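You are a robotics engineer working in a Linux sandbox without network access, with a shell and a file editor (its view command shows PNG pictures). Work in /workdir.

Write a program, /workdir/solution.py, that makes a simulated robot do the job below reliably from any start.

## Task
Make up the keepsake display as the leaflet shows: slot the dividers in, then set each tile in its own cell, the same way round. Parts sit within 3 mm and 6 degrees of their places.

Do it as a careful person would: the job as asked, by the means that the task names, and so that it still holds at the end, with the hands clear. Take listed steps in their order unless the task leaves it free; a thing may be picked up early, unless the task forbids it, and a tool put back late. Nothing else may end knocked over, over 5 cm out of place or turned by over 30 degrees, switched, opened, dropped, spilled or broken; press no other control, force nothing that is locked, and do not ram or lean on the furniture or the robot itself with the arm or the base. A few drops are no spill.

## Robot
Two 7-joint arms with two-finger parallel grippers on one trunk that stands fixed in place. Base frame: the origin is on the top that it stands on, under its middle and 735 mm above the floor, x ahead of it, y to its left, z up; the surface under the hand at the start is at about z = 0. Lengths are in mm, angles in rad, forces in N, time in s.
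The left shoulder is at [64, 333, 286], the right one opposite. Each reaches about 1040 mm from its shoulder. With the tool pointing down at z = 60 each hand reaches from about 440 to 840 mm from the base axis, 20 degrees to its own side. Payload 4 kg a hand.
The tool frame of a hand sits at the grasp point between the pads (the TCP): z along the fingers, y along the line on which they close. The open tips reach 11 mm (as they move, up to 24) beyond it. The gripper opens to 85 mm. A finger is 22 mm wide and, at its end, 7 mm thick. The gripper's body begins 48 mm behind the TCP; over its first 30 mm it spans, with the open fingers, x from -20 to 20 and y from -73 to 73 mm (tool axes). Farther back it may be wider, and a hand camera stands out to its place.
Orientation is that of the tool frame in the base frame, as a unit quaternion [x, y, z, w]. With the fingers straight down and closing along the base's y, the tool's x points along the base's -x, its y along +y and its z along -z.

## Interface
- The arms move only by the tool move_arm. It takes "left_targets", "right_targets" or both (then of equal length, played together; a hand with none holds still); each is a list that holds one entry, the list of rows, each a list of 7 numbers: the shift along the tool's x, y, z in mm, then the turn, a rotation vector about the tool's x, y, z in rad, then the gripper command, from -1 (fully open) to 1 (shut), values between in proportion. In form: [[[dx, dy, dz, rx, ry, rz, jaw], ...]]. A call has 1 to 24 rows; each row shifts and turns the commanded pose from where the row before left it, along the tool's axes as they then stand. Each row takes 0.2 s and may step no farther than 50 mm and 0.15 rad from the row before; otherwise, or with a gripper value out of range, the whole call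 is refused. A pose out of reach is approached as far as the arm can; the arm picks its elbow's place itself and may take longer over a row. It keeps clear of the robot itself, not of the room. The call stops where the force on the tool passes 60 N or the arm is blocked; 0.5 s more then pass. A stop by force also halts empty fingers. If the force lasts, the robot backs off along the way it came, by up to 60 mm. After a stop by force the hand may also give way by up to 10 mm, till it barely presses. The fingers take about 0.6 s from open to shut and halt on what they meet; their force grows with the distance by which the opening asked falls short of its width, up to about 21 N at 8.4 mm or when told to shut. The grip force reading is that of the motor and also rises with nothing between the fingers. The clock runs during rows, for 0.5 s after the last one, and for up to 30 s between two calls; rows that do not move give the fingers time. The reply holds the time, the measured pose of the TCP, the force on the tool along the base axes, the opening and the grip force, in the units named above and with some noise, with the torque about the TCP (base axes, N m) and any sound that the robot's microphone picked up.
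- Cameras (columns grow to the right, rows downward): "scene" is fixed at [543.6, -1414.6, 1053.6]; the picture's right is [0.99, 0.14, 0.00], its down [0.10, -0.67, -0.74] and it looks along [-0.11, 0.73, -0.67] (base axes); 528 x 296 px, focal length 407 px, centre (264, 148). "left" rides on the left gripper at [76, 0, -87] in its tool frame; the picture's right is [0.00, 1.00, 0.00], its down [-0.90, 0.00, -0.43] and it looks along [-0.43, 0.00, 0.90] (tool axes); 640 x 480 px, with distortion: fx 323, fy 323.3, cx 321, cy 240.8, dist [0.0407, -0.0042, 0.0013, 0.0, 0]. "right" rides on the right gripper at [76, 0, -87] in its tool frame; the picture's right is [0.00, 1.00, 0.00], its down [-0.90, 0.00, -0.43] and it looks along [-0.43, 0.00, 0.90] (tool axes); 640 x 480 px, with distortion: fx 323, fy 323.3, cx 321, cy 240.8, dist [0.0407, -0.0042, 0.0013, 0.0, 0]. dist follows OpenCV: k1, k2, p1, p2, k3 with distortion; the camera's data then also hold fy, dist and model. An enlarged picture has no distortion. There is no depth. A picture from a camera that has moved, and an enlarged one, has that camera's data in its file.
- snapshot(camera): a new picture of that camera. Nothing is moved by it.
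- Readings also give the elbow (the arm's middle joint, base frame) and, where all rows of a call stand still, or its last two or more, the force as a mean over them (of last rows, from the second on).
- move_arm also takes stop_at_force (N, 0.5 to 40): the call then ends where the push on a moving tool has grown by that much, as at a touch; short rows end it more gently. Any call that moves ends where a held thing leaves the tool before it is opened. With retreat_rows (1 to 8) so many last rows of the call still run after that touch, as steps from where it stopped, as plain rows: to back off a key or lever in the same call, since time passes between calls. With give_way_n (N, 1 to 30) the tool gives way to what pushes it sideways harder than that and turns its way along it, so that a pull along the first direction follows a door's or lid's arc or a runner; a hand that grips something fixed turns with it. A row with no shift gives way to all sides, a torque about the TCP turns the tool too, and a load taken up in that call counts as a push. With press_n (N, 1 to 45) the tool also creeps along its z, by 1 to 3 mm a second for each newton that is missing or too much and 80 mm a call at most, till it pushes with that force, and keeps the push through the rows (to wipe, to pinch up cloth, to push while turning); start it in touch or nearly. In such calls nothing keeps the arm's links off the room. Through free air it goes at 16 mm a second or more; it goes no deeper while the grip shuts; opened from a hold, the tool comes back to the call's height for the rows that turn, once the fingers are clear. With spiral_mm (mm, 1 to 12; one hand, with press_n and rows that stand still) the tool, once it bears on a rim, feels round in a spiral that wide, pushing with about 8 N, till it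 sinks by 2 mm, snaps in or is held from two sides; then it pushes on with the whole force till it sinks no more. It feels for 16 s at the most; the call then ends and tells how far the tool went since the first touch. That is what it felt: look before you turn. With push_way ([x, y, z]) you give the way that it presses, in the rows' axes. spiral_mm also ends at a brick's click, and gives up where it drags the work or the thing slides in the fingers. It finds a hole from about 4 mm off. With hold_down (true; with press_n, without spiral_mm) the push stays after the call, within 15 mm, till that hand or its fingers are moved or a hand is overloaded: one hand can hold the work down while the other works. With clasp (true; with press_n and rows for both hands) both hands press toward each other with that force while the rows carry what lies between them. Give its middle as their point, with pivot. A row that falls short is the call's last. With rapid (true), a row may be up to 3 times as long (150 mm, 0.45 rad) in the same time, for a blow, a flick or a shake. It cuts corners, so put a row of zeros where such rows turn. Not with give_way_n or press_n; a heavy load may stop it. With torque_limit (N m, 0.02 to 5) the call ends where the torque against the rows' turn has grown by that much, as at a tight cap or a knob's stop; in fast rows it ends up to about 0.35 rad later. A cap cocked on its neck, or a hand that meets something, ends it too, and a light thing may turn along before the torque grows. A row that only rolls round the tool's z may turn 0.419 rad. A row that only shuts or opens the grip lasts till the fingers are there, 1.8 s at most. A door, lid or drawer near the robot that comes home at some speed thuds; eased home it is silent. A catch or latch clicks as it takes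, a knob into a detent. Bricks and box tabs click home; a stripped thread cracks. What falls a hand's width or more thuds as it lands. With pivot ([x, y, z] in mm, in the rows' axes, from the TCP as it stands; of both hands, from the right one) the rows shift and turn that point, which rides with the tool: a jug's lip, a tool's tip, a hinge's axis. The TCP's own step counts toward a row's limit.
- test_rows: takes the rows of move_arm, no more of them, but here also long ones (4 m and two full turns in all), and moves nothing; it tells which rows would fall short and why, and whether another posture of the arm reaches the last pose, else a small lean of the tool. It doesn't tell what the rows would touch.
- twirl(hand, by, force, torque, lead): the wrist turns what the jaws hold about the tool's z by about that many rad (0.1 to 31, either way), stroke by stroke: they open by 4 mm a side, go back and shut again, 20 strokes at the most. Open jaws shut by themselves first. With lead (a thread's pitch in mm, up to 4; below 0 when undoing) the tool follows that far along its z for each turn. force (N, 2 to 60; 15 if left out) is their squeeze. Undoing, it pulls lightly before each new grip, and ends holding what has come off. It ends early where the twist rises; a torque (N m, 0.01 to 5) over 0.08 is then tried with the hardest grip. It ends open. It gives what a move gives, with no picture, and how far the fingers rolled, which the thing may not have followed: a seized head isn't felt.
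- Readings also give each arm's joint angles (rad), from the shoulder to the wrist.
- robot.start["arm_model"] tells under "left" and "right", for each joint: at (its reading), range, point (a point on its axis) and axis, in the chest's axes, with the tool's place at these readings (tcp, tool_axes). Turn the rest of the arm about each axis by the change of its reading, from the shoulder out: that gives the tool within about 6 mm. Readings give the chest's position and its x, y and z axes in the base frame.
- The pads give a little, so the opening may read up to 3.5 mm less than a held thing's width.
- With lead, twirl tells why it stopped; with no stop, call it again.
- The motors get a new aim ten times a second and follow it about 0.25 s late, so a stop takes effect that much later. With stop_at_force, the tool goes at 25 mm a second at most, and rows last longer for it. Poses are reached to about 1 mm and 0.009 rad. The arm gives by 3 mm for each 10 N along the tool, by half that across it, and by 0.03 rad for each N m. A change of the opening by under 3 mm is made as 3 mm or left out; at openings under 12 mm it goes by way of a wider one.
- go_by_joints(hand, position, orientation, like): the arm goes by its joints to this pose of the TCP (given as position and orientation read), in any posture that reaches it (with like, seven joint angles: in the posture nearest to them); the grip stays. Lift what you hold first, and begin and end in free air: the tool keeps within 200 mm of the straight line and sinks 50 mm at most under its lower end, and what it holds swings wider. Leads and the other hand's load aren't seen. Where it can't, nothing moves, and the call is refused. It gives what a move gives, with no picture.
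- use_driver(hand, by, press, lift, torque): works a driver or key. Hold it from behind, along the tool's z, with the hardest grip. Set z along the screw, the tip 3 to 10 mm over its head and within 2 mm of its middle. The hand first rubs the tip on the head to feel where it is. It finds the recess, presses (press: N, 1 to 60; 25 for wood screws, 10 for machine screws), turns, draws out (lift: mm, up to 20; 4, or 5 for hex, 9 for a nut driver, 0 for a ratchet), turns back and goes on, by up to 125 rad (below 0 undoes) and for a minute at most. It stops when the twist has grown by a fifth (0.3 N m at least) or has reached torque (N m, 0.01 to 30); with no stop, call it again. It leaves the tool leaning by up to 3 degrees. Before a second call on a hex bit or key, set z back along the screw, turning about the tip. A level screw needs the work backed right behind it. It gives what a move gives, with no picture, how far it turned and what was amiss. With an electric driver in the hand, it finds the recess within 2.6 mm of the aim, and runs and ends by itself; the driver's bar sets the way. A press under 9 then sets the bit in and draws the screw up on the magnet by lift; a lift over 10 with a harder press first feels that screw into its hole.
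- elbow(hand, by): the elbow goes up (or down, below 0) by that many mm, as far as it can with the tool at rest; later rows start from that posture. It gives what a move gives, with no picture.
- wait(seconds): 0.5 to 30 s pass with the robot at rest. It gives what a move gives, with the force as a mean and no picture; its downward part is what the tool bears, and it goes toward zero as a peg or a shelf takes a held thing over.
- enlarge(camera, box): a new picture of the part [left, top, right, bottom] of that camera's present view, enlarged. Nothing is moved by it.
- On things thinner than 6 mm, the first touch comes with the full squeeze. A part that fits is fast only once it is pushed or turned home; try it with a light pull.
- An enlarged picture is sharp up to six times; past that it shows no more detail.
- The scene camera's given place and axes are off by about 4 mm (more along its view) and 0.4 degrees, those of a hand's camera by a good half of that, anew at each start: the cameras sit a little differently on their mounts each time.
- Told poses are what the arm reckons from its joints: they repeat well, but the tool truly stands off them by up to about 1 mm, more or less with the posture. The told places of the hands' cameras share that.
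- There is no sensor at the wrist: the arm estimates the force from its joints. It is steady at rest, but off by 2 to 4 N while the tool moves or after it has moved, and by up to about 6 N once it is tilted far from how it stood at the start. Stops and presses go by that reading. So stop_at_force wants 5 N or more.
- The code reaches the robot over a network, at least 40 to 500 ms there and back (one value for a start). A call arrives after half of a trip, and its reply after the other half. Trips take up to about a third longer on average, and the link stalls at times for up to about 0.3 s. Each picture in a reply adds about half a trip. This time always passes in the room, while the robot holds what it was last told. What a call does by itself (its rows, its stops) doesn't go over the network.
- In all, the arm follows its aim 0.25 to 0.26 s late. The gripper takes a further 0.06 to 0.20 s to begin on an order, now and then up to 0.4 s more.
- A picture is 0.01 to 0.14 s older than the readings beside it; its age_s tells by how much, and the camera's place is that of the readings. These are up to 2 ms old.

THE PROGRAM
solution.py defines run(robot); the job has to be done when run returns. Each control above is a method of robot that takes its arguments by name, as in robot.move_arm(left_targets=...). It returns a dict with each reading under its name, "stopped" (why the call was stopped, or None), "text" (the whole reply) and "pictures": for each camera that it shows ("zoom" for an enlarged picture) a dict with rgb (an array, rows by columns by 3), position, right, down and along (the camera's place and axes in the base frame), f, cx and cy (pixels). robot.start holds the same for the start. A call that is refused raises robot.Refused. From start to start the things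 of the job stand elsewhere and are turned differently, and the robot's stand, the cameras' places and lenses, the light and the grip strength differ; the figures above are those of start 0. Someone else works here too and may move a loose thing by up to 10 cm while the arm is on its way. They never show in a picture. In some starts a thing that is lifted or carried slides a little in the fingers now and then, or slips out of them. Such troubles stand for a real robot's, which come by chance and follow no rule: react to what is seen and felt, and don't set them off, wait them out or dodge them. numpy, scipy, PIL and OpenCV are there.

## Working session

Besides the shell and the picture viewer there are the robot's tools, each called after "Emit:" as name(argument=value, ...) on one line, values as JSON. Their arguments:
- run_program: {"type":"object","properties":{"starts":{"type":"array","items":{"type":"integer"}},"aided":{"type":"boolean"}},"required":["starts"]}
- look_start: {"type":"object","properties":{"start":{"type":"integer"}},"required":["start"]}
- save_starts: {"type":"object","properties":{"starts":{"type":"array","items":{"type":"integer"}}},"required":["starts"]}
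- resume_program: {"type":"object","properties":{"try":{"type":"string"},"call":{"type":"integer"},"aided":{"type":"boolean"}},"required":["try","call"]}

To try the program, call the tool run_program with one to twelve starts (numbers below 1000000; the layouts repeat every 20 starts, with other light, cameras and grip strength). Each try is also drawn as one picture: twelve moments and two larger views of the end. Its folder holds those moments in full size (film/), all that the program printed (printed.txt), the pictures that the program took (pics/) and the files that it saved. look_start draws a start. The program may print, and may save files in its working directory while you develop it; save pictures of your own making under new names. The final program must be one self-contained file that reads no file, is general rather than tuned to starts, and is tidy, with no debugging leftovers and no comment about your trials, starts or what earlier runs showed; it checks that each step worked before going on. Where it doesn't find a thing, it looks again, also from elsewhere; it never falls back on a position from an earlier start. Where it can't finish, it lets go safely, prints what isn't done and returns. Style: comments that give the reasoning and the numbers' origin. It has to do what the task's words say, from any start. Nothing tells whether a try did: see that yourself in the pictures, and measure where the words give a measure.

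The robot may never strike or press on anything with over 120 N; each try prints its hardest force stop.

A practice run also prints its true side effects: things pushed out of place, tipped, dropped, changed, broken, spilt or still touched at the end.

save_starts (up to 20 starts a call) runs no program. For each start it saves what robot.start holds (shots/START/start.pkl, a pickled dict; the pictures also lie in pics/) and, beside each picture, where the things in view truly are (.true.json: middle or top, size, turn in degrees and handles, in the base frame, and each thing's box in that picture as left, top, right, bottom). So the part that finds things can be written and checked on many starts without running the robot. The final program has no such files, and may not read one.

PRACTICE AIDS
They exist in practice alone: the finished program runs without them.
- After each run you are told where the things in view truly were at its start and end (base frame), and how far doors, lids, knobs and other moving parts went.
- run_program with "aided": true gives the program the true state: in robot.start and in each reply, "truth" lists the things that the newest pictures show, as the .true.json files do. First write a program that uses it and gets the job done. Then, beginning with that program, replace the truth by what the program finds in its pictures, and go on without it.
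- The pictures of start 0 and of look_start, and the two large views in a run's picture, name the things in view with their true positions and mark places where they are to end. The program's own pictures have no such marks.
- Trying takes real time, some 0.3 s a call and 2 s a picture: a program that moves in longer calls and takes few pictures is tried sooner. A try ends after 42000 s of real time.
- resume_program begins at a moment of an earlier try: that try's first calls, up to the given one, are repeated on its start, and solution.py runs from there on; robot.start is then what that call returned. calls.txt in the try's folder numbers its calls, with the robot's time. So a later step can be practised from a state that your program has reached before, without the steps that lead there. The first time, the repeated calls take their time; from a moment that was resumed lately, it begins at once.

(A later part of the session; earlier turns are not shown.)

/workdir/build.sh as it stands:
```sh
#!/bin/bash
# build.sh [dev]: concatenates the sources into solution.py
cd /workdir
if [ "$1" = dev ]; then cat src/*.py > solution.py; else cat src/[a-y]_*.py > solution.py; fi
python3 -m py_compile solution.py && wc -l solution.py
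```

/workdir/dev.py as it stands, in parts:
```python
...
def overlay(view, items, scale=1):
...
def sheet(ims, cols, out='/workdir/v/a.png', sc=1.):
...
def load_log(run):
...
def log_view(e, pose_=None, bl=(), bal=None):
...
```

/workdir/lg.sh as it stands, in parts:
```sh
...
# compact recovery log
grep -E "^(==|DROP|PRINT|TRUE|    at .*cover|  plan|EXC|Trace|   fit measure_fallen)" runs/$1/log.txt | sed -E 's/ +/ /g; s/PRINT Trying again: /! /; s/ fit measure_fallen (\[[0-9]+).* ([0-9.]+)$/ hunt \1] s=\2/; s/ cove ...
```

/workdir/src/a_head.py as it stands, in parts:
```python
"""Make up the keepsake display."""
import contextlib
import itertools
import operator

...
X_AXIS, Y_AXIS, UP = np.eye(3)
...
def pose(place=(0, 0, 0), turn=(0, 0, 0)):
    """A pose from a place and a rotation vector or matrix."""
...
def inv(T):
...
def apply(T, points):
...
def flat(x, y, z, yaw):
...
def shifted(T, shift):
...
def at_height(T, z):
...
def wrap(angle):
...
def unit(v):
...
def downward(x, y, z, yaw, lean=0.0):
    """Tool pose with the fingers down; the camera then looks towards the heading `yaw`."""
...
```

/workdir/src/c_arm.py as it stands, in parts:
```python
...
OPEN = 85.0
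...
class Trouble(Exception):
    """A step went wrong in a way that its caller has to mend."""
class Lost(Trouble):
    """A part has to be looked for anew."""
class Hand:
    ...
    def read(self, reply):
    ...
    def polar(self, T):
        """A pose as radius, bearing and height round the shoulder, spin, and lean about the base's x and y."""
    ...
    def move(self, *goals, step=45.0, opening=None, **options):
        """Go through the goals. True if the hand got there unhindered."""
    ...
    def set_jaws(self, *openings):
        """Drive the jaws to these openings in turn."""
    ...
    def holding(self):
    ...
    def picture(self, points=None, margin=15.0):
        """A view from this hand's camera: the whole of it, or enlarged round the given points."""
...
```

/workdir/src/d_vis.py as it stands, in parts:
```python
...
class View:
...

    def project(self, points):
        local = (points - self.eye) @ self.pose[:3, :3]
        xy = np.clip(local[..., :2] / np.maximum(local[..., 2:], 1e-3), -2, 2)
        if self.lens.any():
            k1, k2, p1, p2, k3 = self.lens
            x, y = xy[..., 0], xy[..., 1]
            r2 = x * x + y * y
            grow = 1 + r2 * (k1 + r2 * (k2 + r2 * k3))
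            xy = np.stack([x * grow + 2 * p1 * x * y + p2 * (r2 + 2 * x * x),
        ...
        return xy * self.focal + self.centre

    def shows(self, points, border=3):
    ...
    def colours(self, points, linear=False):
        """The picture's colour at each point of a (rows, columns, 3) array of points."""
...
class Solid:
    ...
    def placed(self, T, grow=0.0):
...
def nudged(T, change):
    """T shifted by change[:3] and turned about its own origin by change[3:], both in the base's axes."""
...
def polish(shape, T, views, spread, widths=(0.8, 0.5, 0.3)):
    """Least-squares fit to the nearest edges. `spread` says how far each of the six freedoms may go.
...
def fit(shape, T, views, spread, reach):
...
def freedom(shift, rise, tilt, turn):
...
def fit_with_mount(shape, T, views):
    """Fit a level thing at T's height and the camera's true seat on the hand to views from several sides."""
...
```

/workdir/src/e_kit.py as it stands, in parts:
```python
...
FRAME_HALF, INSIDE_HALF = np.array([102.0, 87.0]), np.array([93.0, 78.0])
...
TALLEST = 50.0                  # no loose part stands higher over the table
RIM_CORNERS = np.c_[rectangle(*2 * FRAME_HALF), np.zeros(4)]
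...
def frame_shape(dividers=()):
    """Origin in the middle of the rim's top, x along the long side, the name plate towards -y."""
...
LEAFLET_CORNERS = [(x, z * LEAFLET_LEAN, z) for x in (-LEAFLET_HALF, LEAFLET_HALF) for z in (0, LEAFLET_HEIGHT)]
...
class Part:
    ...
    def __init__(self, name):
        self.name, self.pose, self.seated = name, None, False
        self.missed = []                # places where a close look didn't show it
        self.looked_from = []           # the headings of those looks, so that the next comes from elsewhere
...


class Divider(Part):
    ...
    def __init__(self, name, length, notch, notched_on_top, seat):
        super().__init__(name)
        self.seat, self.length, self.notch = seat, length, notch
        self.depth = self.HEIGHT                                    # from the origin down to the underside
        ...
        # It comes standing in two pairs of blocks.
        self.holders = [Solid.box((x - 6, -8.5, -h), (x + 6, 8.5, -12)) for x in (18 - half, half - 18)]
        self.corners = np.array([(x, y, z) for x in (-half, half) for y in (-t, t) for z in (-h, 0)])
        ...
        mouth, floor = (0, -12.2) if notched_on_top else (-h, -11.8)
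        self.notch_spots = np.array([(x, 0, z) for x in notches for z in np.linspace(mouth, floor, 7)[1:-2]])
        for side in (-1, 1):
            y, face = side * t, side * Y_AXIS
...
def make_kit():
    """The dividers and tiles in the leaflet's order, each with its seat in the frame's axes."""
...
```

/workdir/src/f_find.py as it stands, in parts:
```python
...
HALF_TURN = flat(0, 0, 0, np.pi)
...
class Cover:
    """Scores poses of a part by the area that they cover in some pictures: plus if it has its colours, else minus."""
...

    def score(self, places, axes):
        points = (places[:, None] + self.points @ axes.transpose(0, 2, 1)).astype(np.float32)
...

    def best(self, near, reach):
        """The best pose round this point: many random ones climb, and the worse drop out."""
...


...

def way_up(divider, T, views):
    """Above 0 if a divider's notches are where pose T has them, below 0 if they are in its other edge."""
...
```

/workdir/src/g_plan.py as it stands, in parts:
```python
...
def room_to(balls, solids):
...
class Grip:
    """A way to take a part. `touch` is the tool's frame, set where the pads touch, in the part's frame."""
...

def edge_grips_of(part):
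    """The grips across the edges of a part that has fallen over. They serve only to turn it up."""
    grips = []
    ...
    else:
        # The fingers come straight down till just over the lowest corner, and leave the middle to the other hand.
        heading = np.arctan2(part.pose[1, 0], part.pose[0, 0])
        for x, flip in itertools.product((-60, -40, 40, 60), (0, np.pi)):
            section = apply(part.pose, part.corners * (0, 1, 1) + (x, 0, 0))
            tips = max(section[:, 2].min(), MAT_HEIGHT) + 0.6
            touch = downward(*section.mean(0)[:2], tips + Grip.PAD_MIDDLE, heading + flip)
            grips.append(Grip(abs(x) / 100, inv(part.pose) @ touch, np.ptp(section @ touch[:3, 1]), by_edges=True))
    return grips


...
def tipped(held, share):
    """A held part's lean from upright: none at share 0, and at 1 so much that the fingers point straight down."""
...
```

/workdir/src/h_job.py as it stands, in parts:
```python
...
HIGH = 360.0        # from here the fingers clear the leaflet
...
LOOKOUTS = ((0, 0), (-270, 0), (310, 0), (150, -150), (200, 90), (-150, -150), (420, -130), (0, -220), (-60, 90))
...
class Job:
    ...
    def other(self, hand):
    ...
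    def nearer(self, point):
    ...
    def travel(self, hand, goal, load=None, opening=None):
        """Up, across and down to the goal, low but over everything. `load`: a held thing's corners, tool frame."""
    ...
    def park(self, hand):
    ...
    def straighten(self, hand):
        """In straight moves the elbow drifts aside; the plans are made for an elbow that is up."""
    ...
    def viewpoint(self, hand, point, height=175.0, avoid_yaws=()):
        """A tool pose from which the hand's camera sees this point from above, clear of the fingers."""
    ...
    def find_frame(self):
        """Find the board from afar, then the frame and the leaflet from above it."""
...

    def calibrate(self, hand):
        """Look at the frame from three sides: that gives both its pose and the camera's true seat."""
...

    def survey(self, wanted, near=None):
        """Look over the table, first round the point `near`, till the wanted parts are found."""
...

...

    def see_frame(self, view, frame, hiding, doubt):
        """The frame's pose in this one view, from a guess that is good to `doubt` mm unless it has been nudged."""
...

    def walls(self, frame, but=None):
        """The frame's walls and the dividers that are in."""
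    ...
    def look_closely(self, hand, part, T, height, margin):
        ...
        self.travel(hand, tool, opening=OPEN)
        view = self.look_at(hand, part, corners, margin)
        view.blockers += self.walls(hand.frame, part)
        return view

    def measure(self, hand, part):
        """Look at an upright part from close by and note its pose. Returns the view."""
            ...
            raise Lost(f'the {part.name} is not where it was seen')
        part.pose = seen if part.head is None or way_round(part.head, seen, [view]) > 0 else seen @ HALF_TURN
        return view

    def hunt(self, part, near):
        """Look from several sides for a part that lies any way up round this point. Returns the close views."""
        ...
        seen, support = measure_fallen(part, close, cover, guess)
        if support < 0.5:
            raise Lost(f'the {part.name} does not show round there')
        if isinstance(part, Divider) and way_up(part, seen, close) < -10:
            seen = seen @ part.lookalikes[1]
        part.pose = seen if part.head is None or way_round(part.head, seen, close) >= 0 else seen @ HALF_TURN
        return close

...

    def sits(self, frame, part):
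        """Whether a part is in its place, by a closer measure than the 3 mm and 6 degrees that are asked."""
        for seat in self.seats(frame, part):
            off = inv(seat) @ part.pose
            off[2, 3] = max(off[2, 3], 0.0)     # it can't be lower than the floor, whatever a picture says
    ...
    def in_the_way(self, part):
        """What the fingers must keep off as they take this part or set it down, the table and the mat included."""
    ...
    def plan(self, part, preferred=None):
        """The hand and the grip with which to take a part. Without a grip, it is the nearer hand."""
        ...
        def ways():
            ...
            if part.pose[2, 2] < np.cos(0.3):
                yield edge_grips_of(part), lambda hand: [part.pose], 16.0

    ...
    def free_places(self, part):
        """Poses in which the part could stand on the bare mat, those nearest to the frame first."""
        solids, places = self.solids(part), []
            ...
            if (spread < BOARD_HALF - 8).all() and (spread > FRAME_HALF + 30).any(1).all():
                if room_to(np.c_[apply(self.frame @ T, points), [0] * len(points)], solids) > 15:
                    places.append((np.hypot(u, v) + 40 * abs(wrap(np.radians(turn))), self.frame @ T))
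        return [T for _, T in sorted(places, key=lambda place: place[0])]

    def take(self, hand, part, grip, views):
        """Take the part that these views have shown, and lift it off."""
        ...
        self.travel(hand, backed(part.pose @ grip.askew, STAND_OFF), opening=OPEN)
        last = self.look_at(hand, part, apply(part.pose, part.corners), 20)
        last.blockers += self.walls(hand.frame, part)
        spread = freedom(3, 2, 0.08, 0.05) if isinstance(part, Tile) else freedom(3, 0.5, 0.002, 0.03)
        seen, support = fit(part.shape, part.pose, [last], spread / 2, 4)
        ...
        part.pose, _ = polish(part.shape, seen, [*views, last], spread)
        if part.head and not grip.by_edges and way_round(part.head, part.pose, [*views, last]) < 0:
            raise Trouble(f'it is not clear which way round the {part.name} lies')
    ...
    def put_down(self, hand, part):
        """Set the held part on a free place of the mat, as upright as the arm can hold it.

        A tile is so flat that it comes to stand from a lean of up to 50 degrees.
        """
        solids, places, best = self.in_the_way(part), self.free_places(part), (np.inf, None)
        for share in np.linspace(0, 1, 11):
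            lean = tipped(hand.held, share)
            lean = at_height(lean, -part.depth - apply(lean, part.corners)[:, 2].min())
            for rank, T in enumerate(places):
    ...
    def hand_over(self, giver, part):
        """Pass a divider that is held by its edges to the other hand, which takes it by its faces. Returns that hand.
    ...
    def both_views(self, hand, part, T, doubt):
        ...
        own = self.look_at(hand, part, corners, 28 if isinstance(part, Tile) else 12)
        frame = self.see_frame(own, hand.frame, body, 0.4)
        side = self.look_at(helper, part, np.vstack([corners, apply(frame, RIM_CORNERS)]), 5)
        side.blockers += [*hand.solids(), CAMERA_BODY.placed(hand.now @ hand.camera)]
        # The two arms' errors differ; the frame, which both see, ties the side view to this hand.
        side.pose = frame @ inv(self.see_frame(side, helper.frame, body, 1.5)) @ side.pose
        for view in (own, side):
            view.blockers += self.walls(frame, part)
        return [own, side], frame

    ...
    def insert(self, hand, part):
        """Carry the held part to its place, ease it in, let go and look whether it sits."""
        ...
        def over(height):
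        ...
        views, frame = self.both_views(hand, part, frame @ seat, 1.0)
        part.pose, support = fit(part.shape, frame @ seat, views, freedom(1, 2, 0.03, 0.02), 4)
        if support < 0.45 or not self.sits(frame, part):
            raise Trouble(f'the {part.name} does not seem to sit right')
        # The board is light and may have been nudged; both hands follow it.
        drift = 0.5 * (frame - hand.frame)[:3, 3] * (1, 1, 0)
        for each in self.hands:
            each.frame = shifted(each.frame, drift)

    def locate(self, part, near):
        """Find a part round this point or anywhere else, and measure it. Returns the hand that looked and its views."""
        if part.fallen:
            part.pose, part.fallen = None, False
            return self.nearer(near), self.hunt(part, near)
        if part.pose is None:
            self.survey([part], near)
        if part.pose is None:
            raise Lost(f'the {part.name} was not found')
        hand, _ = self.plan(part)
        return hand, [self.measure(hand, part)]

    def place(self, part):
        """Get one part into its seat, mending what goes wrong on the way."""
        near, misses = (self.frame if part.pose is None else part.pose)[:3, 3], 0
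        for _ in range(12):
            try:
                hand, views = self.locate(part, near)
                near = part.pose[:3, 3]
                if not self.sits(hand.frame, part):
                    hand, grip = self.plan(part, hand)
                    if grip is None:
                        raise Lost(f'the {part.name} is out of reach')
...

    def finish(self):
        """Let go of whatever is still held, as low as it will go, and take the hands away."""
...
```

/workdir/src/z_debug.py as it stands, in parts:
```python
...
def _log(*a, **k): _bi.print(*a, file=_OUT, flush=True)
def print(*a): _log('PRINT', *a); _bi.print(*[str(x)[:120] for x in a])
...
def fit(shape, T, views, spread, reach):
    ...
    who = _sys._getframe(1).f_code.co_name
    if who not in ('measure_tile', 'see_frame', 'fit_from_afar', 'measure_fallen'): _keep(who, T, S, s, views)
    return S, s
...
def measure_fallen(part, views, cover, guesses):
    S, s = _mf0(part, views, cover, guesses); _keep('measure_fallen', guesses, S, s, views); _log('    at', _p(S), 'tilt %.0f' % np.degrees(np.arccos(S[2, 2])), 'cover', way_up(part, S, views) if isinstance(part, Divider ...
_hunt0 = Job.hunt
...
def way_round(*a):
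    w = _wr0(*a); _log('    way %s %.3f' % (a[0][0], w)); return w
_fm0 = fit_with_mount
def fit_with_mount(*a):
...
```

View /workdir/v/a.png

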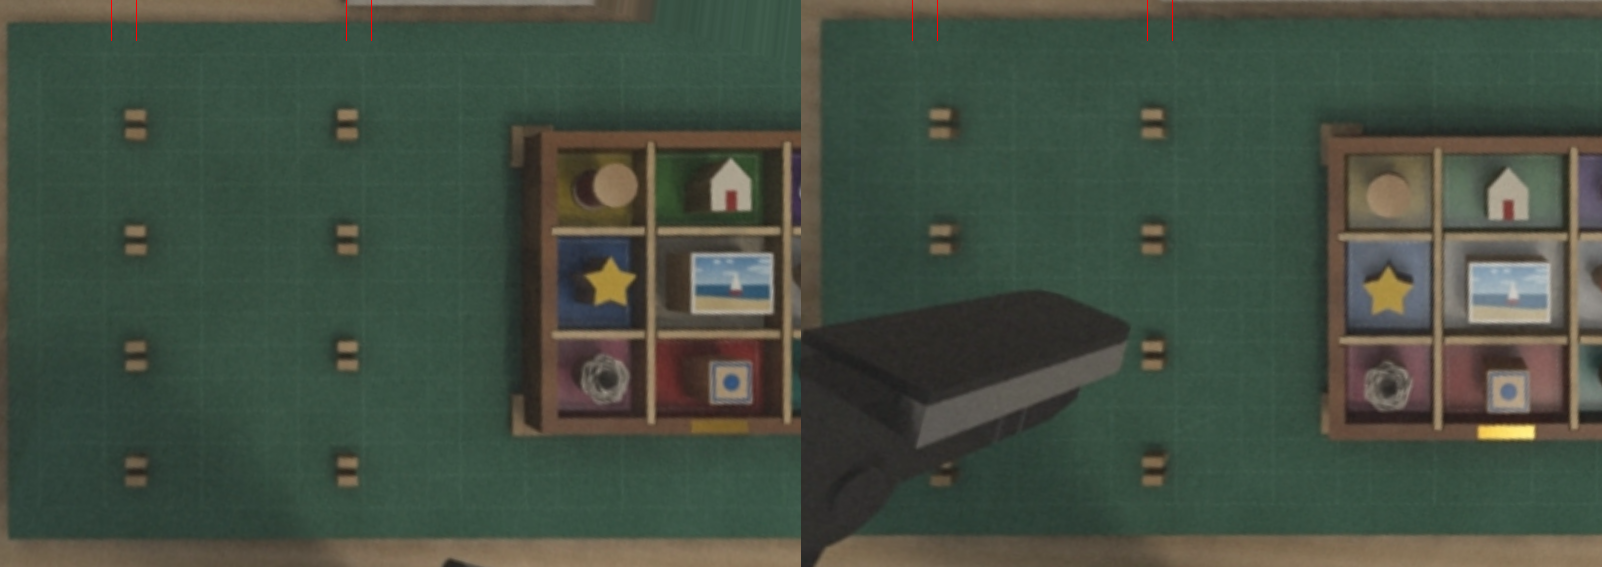

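```bash
cd /workdir && cat > s35.py <<'E'
from dev import *
d,t=make_kit(); kit={p.name:p for p in d+t}
out={'long divider':[], 'short divider':[]}
for r in sorted(glob.glob('runs/01[3489]_*/log.pkl')):
    pics,fits=load_log(r.split('/')[1]); last=None
    for f in fits:
        if f['who']=='sight' and 'divider' in f['part'] and last!='sight':
            vs=[log_view(pics[k],P,b) for k,P,b in zip(f['n'],f['poses'],f['bl'])]
            out[f['part']].append((round(way_up(kit[f['part']],f['T'],vs[1:]),1),round(way_up(kit[f['part']],f['T'],vs[:1]),1),r.split('/')[1][1:],f['n'][1]))
        last=f['who']
for k,v in out.items():
    v.sort(); print(k,len(v),[(float(a),float(b),c,e) for a,b,c,e in v[:8]],'median',v[len(v)//2][0])
E
python3 s35.py
cat > s36.py <<'E'
from dev import *
d,t=make_kit(); kit={p.name:p for p in d+t}; F=flat(385,-301,38,-np.pi/4)
for r in sorted(glob.glob('runs/01[789]_*/log.pkl')):
    L=pickle.load(open(r,'rb')); pics={e['pic']:e for e in L if 'pic' in e}; row=[]
    for i,e in enumerate(L):
        if 'hunt' not in e: continue
        f=next((x for x in L[i:] if x.get('who')=='measure_fallen'),None); p=kit[e['hunt']]
        if f is None: continue
        others=e['others']+[apply(F@pose((0,195,-38)),LEAFLET_CORNERS)]
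        vs=[log_view(pics[k],P,b) for k,P,b in zip(f['n'],f['poses'],f['bl'])]; T=f['T']
        cv=Cover(p,vs,apply(T,p.corners).mean(0),F,others); sc=lambda: cv.score(apply(T,cv.middle)[None],T[None,:3,:3])[0]
        a=sc(); cv.maps=[0*m for m in cv.maps]; z=sc(); cv.maps=[1+m for m in cv.maps]; b=sc()
        row.append('%s s%.2f c%.2f'%(p.name[:6],f['s'],(a-z)/(b-z)))
    print(r.split('/')[1],' | '.join(row))
E
python3 s36.py
```

```text
long divider 46 [(5.699999809265137, 3.4000000953674316, '13_start3', 27), (5.699999809265137, 6.199999809265137, '19_start138', 27), (6.099999904632568, 4.699999809265137, '14_start109', 28), (8.300000190734863, 1.899999976158142, '14_start115', 27), (9.100000381469727, 5.199999809265137, '14_start116', 27), (11.399999618530273, 3.9000000953674316, '13_start1', 27), (12.0, 3.799999952316284, '14_start105', 17), (12.0, 5.099999904632568, '14_start104', 17)] median 14.9
short divider 44 [(0.20000000298023224, 1.7000000476837158, '13_start10', 41), (0.30000001192092896, -0.4000000059604645, '14_start105', 37), (0.5, 0.6000000238418579, '14_start111', 44), (0.6000000238418579, -0.6000000238418579, '14_start104', 43), (0.6000000238418579, 2.200000047683716, '13_start6', 43), (0.800000011920929, -0.30000001192092896, '13_start3', 37), (0.800000011920929, 2.0, '14_start100', 40), (1.2000000476837158, 2.9000000953674316, '14_start107', 43)] median 8.1
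017_start0 long d s0.76 c0.94 | long d s0.71 c0.93 | short  s0.73 c0.89 | short  s0.78 c0.73 | short  s0.75 c0.73 | short  s0.76 c0.73 | short  s0.76 c0.73 | short  s0.75 c0.73
018_start13 long d s0.71 c0.96 | long d s0.77 c0.82 | short  s0.78 c0.88 | short  s0.84 c0.80 | cotton s0.82 c0.32 | house s0.83 c0.59 | thimbl s0.76 c0.26 | thimbl s0.80 c0.66 | star s0.69 c0.34 | photo s0.81 c0.38 | heart s0.83 c0.32 | rose s0.70 c0.44 | toy bl s0.84 c0.24 | cork s0.83 c0.19
018_start4 long d s0.38 c0.05 | long d s0.51 c-0.13 | long d s0.21 c-0.07 | long d s0.54 c0.04 | long d s0.39 c0.06 | long d s0.52 c-0.08 | long d s0.38 c0.04 | long d s0.67 c-0.17 | long d s0.21 c-0.06 | long d s0.47 c-0.11
018_start8 long d s0.74 c0.92 | long d s0.75 c0.89 | long d s0.78 c0.89 | long d s0.80 c0.89 | long d s0.79 c0.88 | long d s0.83 c0.89 | long d s0.71 c0.90
019_start121 cork s0.65 c-0.04
019_start123 
019_start129 
019_start132 
019_start137 rose s0.81 c0.39
019_start138 short  s0.80 c0.68
```

```bash
cd /workdir && cat > s37.py <<'E'
from dev import *
ims=[]
for r,n in (('013_start10',41),('014_start105',37),('013_start3',27),('014_start104',17)):
    pics,fits=load_log(r); ims.append(overlay(log_view(pics[n]),[]))
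sheet(ims,2,sc=.9)
E
python3 s37.py
```

```text
(no output)
```

View /workdir/v/a.png

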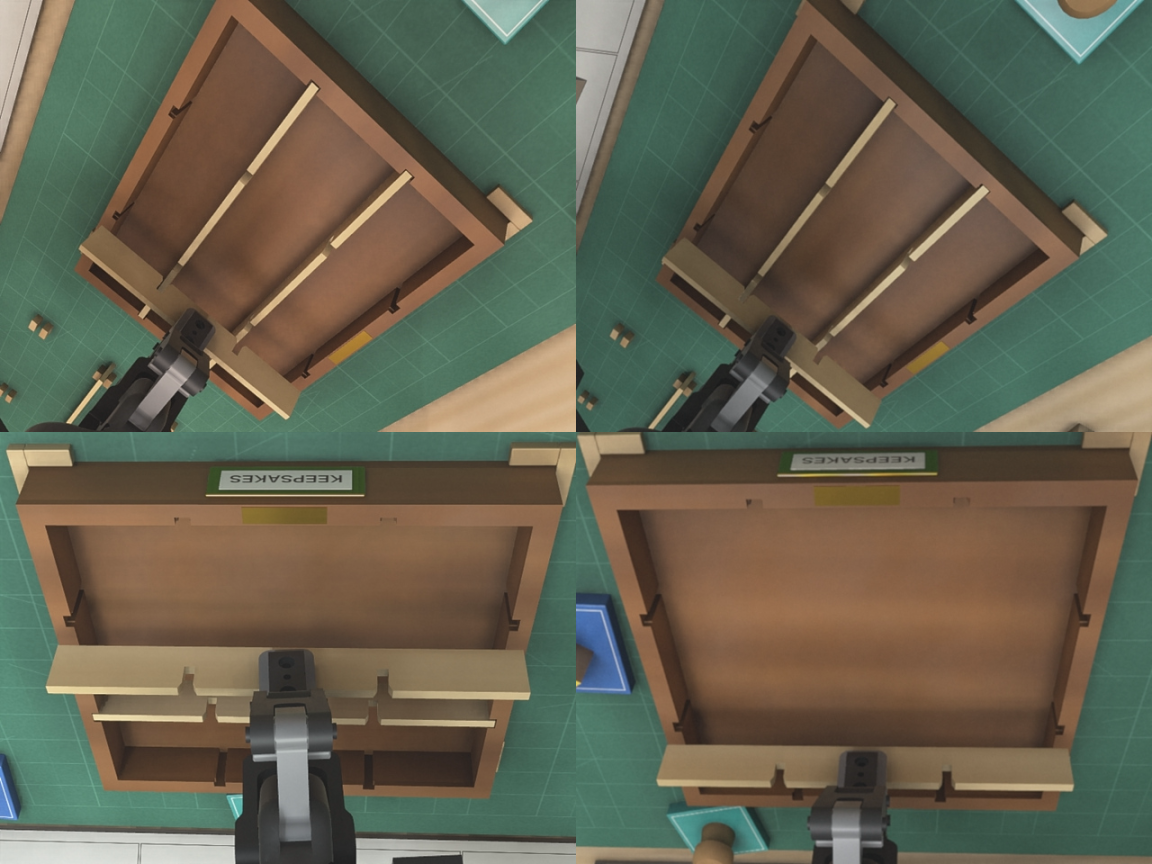

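```bash
cd /workdir && cat > s35.py <<'E'
from dev import *
d,t=make_kit(); kit={p.name:p for p in d+t}
def notched(p,T,views,zs):
    spots=np.array([(x,0,z) for x in (-p.notch,p.notch) for z in zs]); found=[np.zeros(1)]
    for view in views:
        points=apply(T,spots+np.multiply.outer((-8,0,8),X_AXIS)[:,None])
        l,n,r=np.log(view.colours(points,True)+1)
        found.append(np.minimum(np.linalg.norm(n-l,axis=1),np.linalg.norm(n-r,axis=1))[view.shows(points).all(0)])
    return np.concatenate(found).mean()
C=[]
for r in sorted(glob.glob('runs/01[3489]_*/log.pkl')):
    pics,fits=load_log(r.split('/')[1]); last=None
    for f in fits:
        if 'divider' in f['part'] and (f['who']=='sight' and last!='sight' or f['who']=='measure_fallen' and f['s']>.69):
            vs=[log_view(pics[k],P,b) for k,P,b in zip(f['n'],f['poses'],f['bl'])]; p=kit[f['part']]
            C.append((f['who'],f['part'],[[notched(p,f['T']@L,vs,zs) for L in p.lookalikes] for zs in ((0,-1,-2),(0,-2,-4,-6,-8))],np.degrees(np.arccos(f['T'][2,2]))))
        last=f['who']
for i in (0,1):
    for k in ('long divider','short divider'):
        v=np.sort([c[2][i][0] for c in C if c[0]=='sight' and c[1]==k]); print(k,v[:4],v[-4:])
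    print([(c[1][0],int(c[3]),*np.round(c[2][i],2).astype(float).round(2).tolist()) for c in C if c[0]!='sight'])
E
python3 s35.py
```

```text
long divider [0.769 1.166 1.316 1.319] [2.385 2.451 2.594 2.751]
short divider [0.108 0.114 0.124 0.125] [0.344 0.363 0.411 0.462]
[('l', 89, 2.7, 0.07), ('l', 9, 1.96, 0.12), ('s', 89, 0.05, 2.75), ('s', 91, 0.09, 2.65), ('l', 90, 2.17, 0.1), ('l', 103, 2.73, 0.08), ('l', 103, 2.72, 0.09), ('l', 103, 2.75, 0.1), ('l', 103, 2.67, 0.11), ('l', 103, 2.77, 0.09), ('l', 103, 2.74, 0.11), ('s', 0, 0.04, 0.3)]
long divider [1.054 1.132 1.146 1.156] [2.111 2.144 2.179 2.483]
short divider [0.095 0.118 0.123 0.13 ] [0.279 0.283 0.32  0.366]
[('l', 89, 3.25, 0.06), ('l', 9, 1.99, 0.2), ('s', 89, 0.04, 3.33), ('s', 91, 0.07, 3.48), ('l', 90, 2.92, 0.09), ('l', 103, 3.29, 0.05), ('l', 103, 3.18, 0.05), ('l', 103, 3.33, 0.06), ('l', 103, 3.17, 0.06), ('l', 103, 3.34, 0.07), ('l', 103, 3.32, 0.07), ('s', 0, 0.04, 0.18)]
```

```bash
cd /workdir && cat > /tmp/ed1.py <<'E'
def sub(path, pairs):
    s=open(path).read()
    for a,b in pairs:
        assert s.count(a)==1,(path,s.count(a),a[:70])
        s=s.replace(a,b)
    open(path,'w').write(s)
def between(path, a, b, new):
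    s=open(path).read(); i=s.index(a); j=s.index(b,i) if b else len(s)
    open(path,'w').write(s[:i]+new+s[j:])
E
cat > /tmp/ed2.py <<'E'
exec(open('/tmp/ed1.py').read())
sub('src/a_head.py',[("import contextlib\n","import contextlib\nimport copy\n")])
sub('src/d_vis.py',[('''    def project(self, points):
''','''    def behind(self, solids):
        """The same view, with these solids in the way as well."""
        view = copy.copy(self)
        view.blockers = self.blockers + solids
        return view

    def project(self, points):
''')])
sub('src/e_kit.py',[
("for x in (18 - half, half - 18)]","for x in (-63, 63)]"),
('''        self.notch_spots = np.array([(x, 0, z) for x in notches for z in np.linspace(mouth, floor, 7)[1:-2]])
''',''),
("self.seat, self.length, self.notch = seat, length, notch","self.seat, self.length, self.notch, self.notched_on_top = seat, length, notch, notched_on_top"),
('''        self.missed = []  ''','''        self.clues = []                 # points round which it may lie, the likeliest last
        self.missed = []  '''),
])
between('src/f_find.py','    def score(self, places, axes):','    def best(self, near','''    def tally(self, places, axes):
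        """For each pose, the gain summed over the area that it shows in a picture, and that area."""
        points = (places[:, None] + self.points @ axes.transpose(0, 2, 1)).astype(np.float32)
        # Faces that are turned down lie in deep shade, where colours tell little.
        lit, total, area = np.clip(0.6 + axes[:, 2] @ unit(self.normals).T, 0.15, 1) / len(self.views), 0, 0
        for view, gain in zip(self.views, self.maps):
            areas = lit * np.maximum(np.einsum('nj,njk->nk', unit(view.eye - places), axes) @ self.normals.T, 0)
            gains = cv2.remap(gain, view.project(points).astype(np.float32), None, cv2.INTER_LINEAR)
            total += (areas * np.where(self.box, gains[..., 1], gains[..., 0])).sum(1)
            area += areas.sum(1)
        return total, area

    def score(self, places, axes):
        # It can neither sink into the table nor hang over the tallest thing on it.
        lowest = (places[:, 2:] + axes[:, 2] @ self.corners.T).min(1)
        return self.tally(places, axes)[0] - 100 * np.abs(lowest - np.clip(lowest, 0, TALLEST))

    def likeness(self, T):
        """The mean gain of one pose: 1 at best, and about 0 where only the table or the frame shows."""
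        return np.divide(*self.tally(apply(T, self.middle)[None], T[None, :3, :3]))[0]

''')
between('src/f_find.py','def way_up(',None,'''def notch_contrast(divider, T, views):
    """How far the places of notches in the top edge, by pose T, stand out from the wood on both sides of them."""
    spots = np.array([(x, 0, z) for x in (-divider.notch, divider.notch) for z in range(-8, 1, 2)])
    points, found = apply(T, spots + np.multiply.outer((-8, 0, 8), X_AXIS)[:, None]), [np.zeros(1)]
    for view in views:
        left, notch, right = np.log(view.colours(points, True) + 1)
        contrast = np.minimum(np.linalg.norm(notch - left, axis=1), np.linalg.norm(notch - right, axis=1))
        found.append(contrast[view.shows(points).all(0)])
    return np.concatenate(found).mean()


def oriented(part, T, views):
    """Pose T itself if the part's head or notches show where T has them, else its twin."""
    if isinstance(part, Tile):
        return T if part.head is None or way_round(part.head, T, views) >= 0 else T @ HALF_TURN
    # Notches in the upper edge have a contrast over 1 and plain wood under 0.4; those underneath may not show at all.
    twin = T @ part.lookalikes[1]
    on_top = notch_contrast(part, T, views) - notch_contrast(part, twin, views) > 0.5 * T[2, 2]
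    return T if on_top == part.notched_on_top else twin
''')
sub('src/g_plan.py',[
('''def edge_grips_of(part):
    """The grips across the edges of a part that has fallen over. They serve only to turn it up."""''',
'''def turning_grips_of(part):
    """The grips for a part that has fallen over. They serve only to turn it up."""'''),
('''        for x, flip in itertools.product((-60, -40, 40, 60), (0, np.pi)):
            section = apply(part.pose, part.corners * (0, 1, 1) + (x, 0, 0))''',
'''        for x, side, flip in itertools.product(np.arange(40, part.length / 2 - 10, 10), (-1, 1), (0, np.pi)):
            section = apply(part.pose, part.corners * (0, 1, 1) + (side * x, 0, 0))'''),
('''            grips.append(Grip(abs(x) / 100, inv(part.pose) @ touch, np.ptp(section @ touch[:3, 1]), by_edges=True))
''','''            grips.append(Grip(x / 100, inv(part.pose) @ touch, np.ptp(section @ touch[:3, 1]), by_edges=True))
'''),
('''    else:
        # The fingers come straight down''','''    elif part.pose[2, 2] < -np.cos(0.7):
        # One that stands upside down is taken by its faces, to be laid flat.
        for flip, roll in itertools.product((0, np.pi), np.radians([0, -20, 20, -40, 40])):
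            touch = part.lookalikes[1] @ downward(0, 0, part.tip_height + Grip.PAD_MIDDLE, flip)
            grips.append(Grip(abs(roll), touch, part.THICK, roll))
    else:
        # The fingers come straight down'''),
])
J='src/h_job.py'
between(J,'    def calibrate(self, hand):','    def survey(','''    def round_the_frame(self, hand):
        """Sets of three views of the frame, each from other sides, for as long as they are asked for."""
        yaws = []
        for height in (200.0, 230.0, 185.0):
            views = []
            for _ in range(3):
                T = self.viewpoint(hand, self.frame[:3, 3], height, yaws[-2:])
                yaws.append(hand.polar(T)[3])
                self.travel(hand, T, opening=OPEN)
                views.append(hand.picture(apply(self.frame, RIM_CORNERS), 12))
            yield views

    def calibrate(self, hand):
        """Views from three sides give both the frame's pose and the camera's true seat."""
        for views in self.round_the_frame(hand):
            frame, mount, support = fit_with_mount(self.frame_shape, self.frame, views)
            if support > 0.7:
                self.frame, hand.frame, hand.mount = frame, frame, mount
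                return
        raise Trouble('the frame could not be measured')

''')
between(J,'    def see_frame(','    def walls(','''    def see_frame(self, view, frame, doubt):
        """The frame's pose in this one view, from a guess that is good to `doubt` mm unless it has been nudged."""
        found, support = polish(self.frame_shape, frame, [view], freedom(doubt, doubt / 2, 0.001, doubt / 200))
        moved, better = fit(self.frame_shape, frame, [view], freedom(2.5, doubt / 2, 0.001, 0.01), 6)
        return moved if better > support + 0.1 else found

    def keepsakes(self, but=None):
        return [tile.solids[1].placed(tile.pose, 0.7) for tile in self.tiles if tile is not but and tile.pose is not None]

    def look_at(self, hand, part, points, margin):
        """A view of the points that knows which other keepsakes stand in the way of the part."""
        return hand.picture(points, margin).behind(self.keepsakes(part))

''')
sub(J,[
('''        view = self.look_at(hand, part, corners, margin)
        view.blockers += self.walls(hand.frame, part)
        return view
''','''        return self.look_at(hand, part, corners, margin).behind(self.walls(hand.frame, part))
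'''),
("        part.pose = seen if part.head is None or way_round(part.head, seen, [view]) > 0 else seen @ HALF_TURN\n","        part.pose = oriented(part, seen, [view])\n"),
('''        if support < 0.5:
            raise Lost(f'the {part.name} does not show round there')
        if isinstance(part, Divider) and way_up(part, seen, close) < -10:
            seen = seen @ part.lookalikes[1]
        part.pose = seen if part.head is None or way_round(part.head, seen, close) >= 0 else seen @ HALF_TURN
''','''        # The frame and the leaflet have edges enough to bear out half of a part's, but they lack its colours.
        if support < 0.5 or support + cover.likeness(seen) < 0.75:
            raise Lost(f'the {part.name} does not show round there')
        part.pose = oriented(part, seen, close)
'''),
("edge_grips_of(part), lambda","turning_grips_of(part), lambda"),
('''                if room_to(np.c_[apply(self.frame @ T, points), [0] * len(points)], solids) > 15:
                    places.append((np.hypot(u, v) + 40 * abs(wrap(np.radians(turn))), self.frame @ T))
        return [T for _, T in sorted(places, key=lambda place: place[0])]''',
'''                room = room_to(np.c_[apply(self.frame @ T, points), [0] * len(points)], solids)
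                if room > 15:
                    cost = np.hypot(u, v) + 40 * abs(wrap(np.radians(turn))) + 8 * max(0, 35 - room)
                    places.append((cost, self.frame @ T))
        return [T for _, T in sorted(places, key=first_item)]'''),
("those nearest to the frame first","roomy ones near the frame first"),
('''        last = self.look_at(hand, part, apply(part.pose, part.corners), 20)
        last.blockers += self.walls(hand.frame, part)
''','''        last = self.look_at(hand, part, apply(part.pose, part.corners), 20).behind(self.walls(hand.frame, part))
'''),
("        if part.head and not grip.by_edges and way_round(part.head, part.pose, [*views, last]) < 0:","        if not grip.by_edges and oriented(part, part.pose, [*views, last]) is not part.pose:"),
('''        A tile is so flat that it comes to stand from a lean of up to 50 degrees.
        """
        solids, places, best = self.in_the_way(part), self.free_places(part), (np.inf, None)
        for share in np.linspace(0, 1, 11):
            lean = tipped(hand.held, share)
''','''        A tile is so flat that it comes to stand from a lean of up to 50 degrees. A divider that is held
        upside down is let go at a lean of 25 degrees, well over the 10 from which it lies down flat.
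        """
        solids, places, best = self.in_the_way(part), self.free_places(part), (np.inf, None)
        if isinstance(part, Divider) and hand.held[2, 2] > 0.9:
            leans = [pose(turn=(np.radians(180 + side), 0, 0)) for side in (-25, 25)]
        else:
            leans = [tipped(hand.held, share) for share in np.linspace(0, 1, 11)]
        for lean in leans:
'''),
('''        frame = self.see_frame(own, hand.frame, body, 0.4)
''','''        frame = self.see_frame(own.behind(body), hand.frame, 0.4)
'''),
('''self.see_frame(side, helper.frame, body, 1.5)) @ side.pose
        for view in (own, side):
            view.blockers += self.walls(frame, part)
        return [own, side], frame''','''self.see_frame(side.behind(body), helper.frame, 1.5)) @ side.pose
        return [view.behind(self.walls(frame, part)) for view in (own, side)], frame'''),
('''        part.pose, support = fit(part.shape, frame @ seat, views, freedom(1, 2, 0.03, 0.02), 4)
        if support < 0.45 or not self.sits(frame, part):
            raise Trouble(f'the {part.name} does not seem to sit right')
        # The board is light and may have been nudged; both hands follow it.
        drift = 0.5 * (frame - hand.frame)[:3, 3] * (1, 1, 0)
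        for each in self.hands:
            each.frame = shifted(each.frame, drift)
''','''        # The board is light and may have been nudged; both hands follow it.
        drift = 0.5 * (frame - hand.frame)[:3, 3] * (1, 1, 0)
        for each in self.hands:
            each.frame = shifted(each.frame, drift)
        if not self.shows_seated(frame, part, views) and self.inspect([part]):
            raise Trouble(f'the {part.name} does not sit right')

    def shows_seated(self, frame, part, views):
        seen, support = fit(part.shape, frame @ part.seat, views, freedom(1, 2, 0.03, 0.02), 4)
        right_way = part.head is None or oriented(part, seen, views) is seen
        return support > 0.45 and right_way and self.sits(frame, part, seen)

    def inspect(self, parts):
        """Look from several sides whether these parts sit in their places. Returns those that don't."""
        hand = self.nearer(self.frame[:3, 3])
        for views in self.round_the_frame(hand):
            for view in views:
                view.pose = hand.frame @ inv(self.see_frame(view.behind(self.keepsakes()), hand.frame, 1.0)) @ view.pose
            # Glare may blot out a plate's edges, so a part is given up only if no set of views shows it.
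            parts = [part for part in parts if not self.shows_seated(
                hand.frame, part, [view.behind(self.keepsakes(part) + self.walls(hand.frame, part)) for view in views])]
            if not parts:
                break
        for part in parts:
            part.seated, part.fallen = False, True
        return parts
'''),
('''    def sits(self, frame, part):
        """Whether a part is in its place,''','''    def sits(self, frame, part, T):
        """Whether a part at T is in its place,'''),
("off = inv(seat) @ part.pose","off = inv(seat) @ T"),
])
between(J,'    def locate(','    def finish(','''    # ------------------------------------------------------------ the whole job

    def locate(self, part):
        """Find a part and measure it. Returns the hand that looked and its views."""
        if part.pose is None and not part.fallen:
            self.survey([part], part.clues[-1])
            if part.pose is None:
                raise Lost(f'the {part.name} was not found')
        if part.pose is not None:
            part.clues.append(part.pose[:3, 3])
            # Within the frame, the walls hide too much of it for one view to do.
            if not part.fallen and (np.abs((inv(self.frame) @ part.pose)[:2, 3]) > FRAME_HALF).any():
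                hand, _ = self.plan(part)
                return hand, [self.measure(hand, part)]
        # The clues are followed in turn, the newest first.
        part.clues.insert(0, part.clues.pop())
        part.pose, part.fallen = None, False
        return self.nearer(part.clues[0]), self.hunt(part, part.clues[0])

    def place(self, part):
        """Get one part into its seat, mending what goes wrong on the way."""
        part.clues, misses = [apply(self.frame, (*place, 0)) for place in LOOKOUTS[3::-1]], 0
        for _ in range(12):
            try:
                hand, views = self.locate(part)
                part.clues.append(part.pose[:3, 3])
                if not self.sits(hand.frame, part, part.pose):
                    hand, grip = self.plan(part, hand)
                    if grip is None:
                        raise Lost(f'the {part.name} is out of reach')
                    self.take(hand, part, grip, views)
                    if grip.by_edges and isinstance(part, Tile):
                        raise Trouble(f'the {part.name} has to be stood up first')
                    self.insert(self.hand_over(hand, part) if grip.by_edges else hand, part)
                part.pose, part.seated = self.frame @ part.seat, True
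                self.frame_shape = frame_shape([divider for divider in self.dividers if divider.seated])
                return
            except Trouble as trouble:
                print(f'Trying again: {trouble}.')
                if isinstance(trouble, Lost):
                    # Every other time, it is looked for as if it had fallen over.
                    misses += 1
                    part.pose, part.fallen = None, misses % 2 == 0
                self.recover(part)

    def recover(self, part):
        """Free the hands and lift them clear."""
        for hand in self.hands:
            if hand.held is not None and hand.holding():
                with contextlib.suppress(Trouble):
                    self.put_down(hand, part)
            if hand.held is not None and not hand.holding():
                part.pose, part.fallen, hand.held = hand.now @ hand.held, True, None
            if hand.held is not None:
                raise Trouble(f'the {part.name} cannot be set down')
            if hand.now[2, 3] < 110:
                hand.move(shifted(hand.aim, (0, 0, 50)))
            hand.set_jaws(OPEN)

    def place_all(self, parts):
        """Put these parts in, in their order, and look them over. True if they all sit."""
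        for _ in range(2):
            for part in parts:
                if not part.seated:
                    self.place(part)
                if not part.seated and isinstance(part, Divider):
                    return False        # the short ones lock over the long ones
            self.inspect([part for part in parts if part.seated])
            if all(part.seated for part in parts):
                return True
        return False

    def work(self):
        for hand in self.hands:
            hand.move(at_height(hand.aim, HIGH))
        for hand in self.hands:
            self.park(hand)
        self.find_frame()
        for hand in self.hands:
            self.calibrate(hand)
            self.park(hand)
        self.survey(self.parts)
        self.holders = [block.placed(d.pose, 1.0) for d in self.dividers if d.pose is not None for block in d.holders]
        if not self.place_all(self.dividers):
            raise Trouble('without all dividers the tiles have no cells')
        self.place_all(self.tiles)

''')
sub('src/z_debug.py',[("'cover', way_up(part, S, views) if isinstance(part, Divider) else ''","'c%.2f cover' % cover.likeness(S)"),
("('measure_tile', 'see_frame', 'fit_from_afar', 'measure_fallen')","('measure_tile', 'see_frame', 'fit_from_afar', 'measure_fallen', 'fitted')"),
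("_fm0 = fit_with_mount","""_nc0 = notch_contrast
def notch_contrast(*a):
    w = _nc0(*a); _log('    notch %.2f' % w); return w
_ss0 = Job.shows_seated
def _ss(self, frame, part, views):
    old, _PART[0] = _PART[0], part.name; r = _ss0(self, frame, part, views); _PART[0] = old
    if not r: _log('PRINT NOT SEATED', part.name, len(views))
    return r
Job.shows_seated = _ss
_fm0 = fit_with_mount""")])
E
python3 /tmp/ed2.py && ./build.sh dev && cp /tmp/ed1.py ed.py
```

```text
2053 solution.py
```

```bash
cd /workdir && cat > s35.py <<'E'
from dev import *
d,t=make_kit(); kit={p.name:p for p in d+t}
C=[]
for r in sorted(glob.glob('runs/01[3489]_*/log.pkl')):
    pics,fits=load_log(r.split('/')[1]); last=None
    for f in fits:
        if 'divider' in f['part'] and f['who'] in ('measure','take','insert') and f['s']>.6 and f['T'][2,2]>.9 and 'start4' not in r:
            vs=[log_view(pics[k],P,b) for k,P,b in zip(f['n'],f['poses'],f['bl'])]; p=kit[f['part']]
            C.append((f['who'],f['part'],notch_contrast(p,f['T'],vs)-notch_contrast(p,f['T']@p.lookalikes[1],vs),r,f['n']))
for w in ('measure','take','insert'):
    for k in ('long divider','short divider'):
        v=np.sort([c[2] for c in C if c[0]==w and c[1]==k]); print(w,k,len(v),v[:4],v[-4:])
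print(sorted([c[2:] for c in C if c[1][0]=='l'])[:3])
E
python3 s35.py
```

```text
measure long divider 46 [-0.01   0.19   0.281  0.442] [0.897 0.923 0.979 0.982]
measure short divider 47 [-0.328 -0.311 -0.279 -0.214] [0.009 0.013 0.024 0.028]
take long divider 47 [0.252 0.277 0.324 0.328] [1.067 1.271 1.276 1.31 ]
take short divider 48 [-0.025 -0.024 -0.02  -0.02 ] [0.055 0.08  0.104 0.112]
insert long divider 45 [0.795 0.837 0.876 0.901] [1.719 1.826 1.873 1.931]
insert short divider 44 [0. 0. 0. 0.] [0.07  0.074 0.084 0.095]
[(np.float64(-0.010271365669640486), 'runs/019_start137/log.pkl', [14]), (np.float64(0.19047887081449677), 'runs/018_start13/log.pkl', [14]), (np.float64(0.25203269127417693), 'runs/013_start1/log.pkl', [25])]
```

```bash
cd /workdir && cat > /tmp/ed3.py <<'E'
exec(open('ed.py').read())
J='src/h_job.py'
sub('src/f_find.py',[
('''    """Pose T itself if the part's head or notches show where T has them, else its twin."""
''','''    """Pose T itself if the part's head or notches show where T has them, else its twin.

    Notches show only in views from the side.
    """
'''),
("    # Notches in the upper edge have a contrast over 1 and plain wood under 0.4; those underneath may not show at all.\n","    # An upper edge leads in contrast by about 1 if it is notched; notches underneath may not show at all.\n"),
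("> 0.5 * T[2, 2]","> 0.35 * T[2, 2]")])
sub(J,[
("        part.pose = oriented(part, seen, [view])\n","        part.pose = oriented(part, seen, [view]) if part.head else seen\n"),
("        if not grip.by_edges and oriented(","        if part.head and not grip.by_edges and oriented("),
('''        right_way = part.head is None or oriented(part, seen, views) is seen
''','''        # A divider's notches are looked at as it goes in; later the others cover them.
        right_way = isinstance(part, Divider) and part.seated or oriented(part, seen, views) is seen
'''),
('''        hand = self.nearer(self.frame[:3, 3])
        for views in self.round_the_frame(hand):
            for view in views:
''','''        hand = self.nearer(self.frame[:3, 3])
        self.park(self.other(hand))
        self.straighten(hand)
        for views in self.round_the_frame(hand):
            for view in views:
'''),
('''                raise Lost(f'the {part.name} was not found')
''','''                raise Lost(f'the {part.name} was not found')
            part.fallen = isinstance(part, Divider)     # from above, it looks the same either way up
'''),
])
E
python3 /tmp/ed3.py
cat > exp/divonly.py <<'E'


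_CHANCE[Tile] = 0
_pa0 = Job.place_all
def _pa(self, parts): return _pa0(self, parts) if parts is self.dividers else True
Job.place_all = _pa
E
sed -i 's/s\/ cover.\*\/\/;/s\/ cover.*\/\/;/' lg.sh
./build.sh dev && cat exp/slip.py exp/divonly.py >> solution.py
```

```text
2060 solution.py
```

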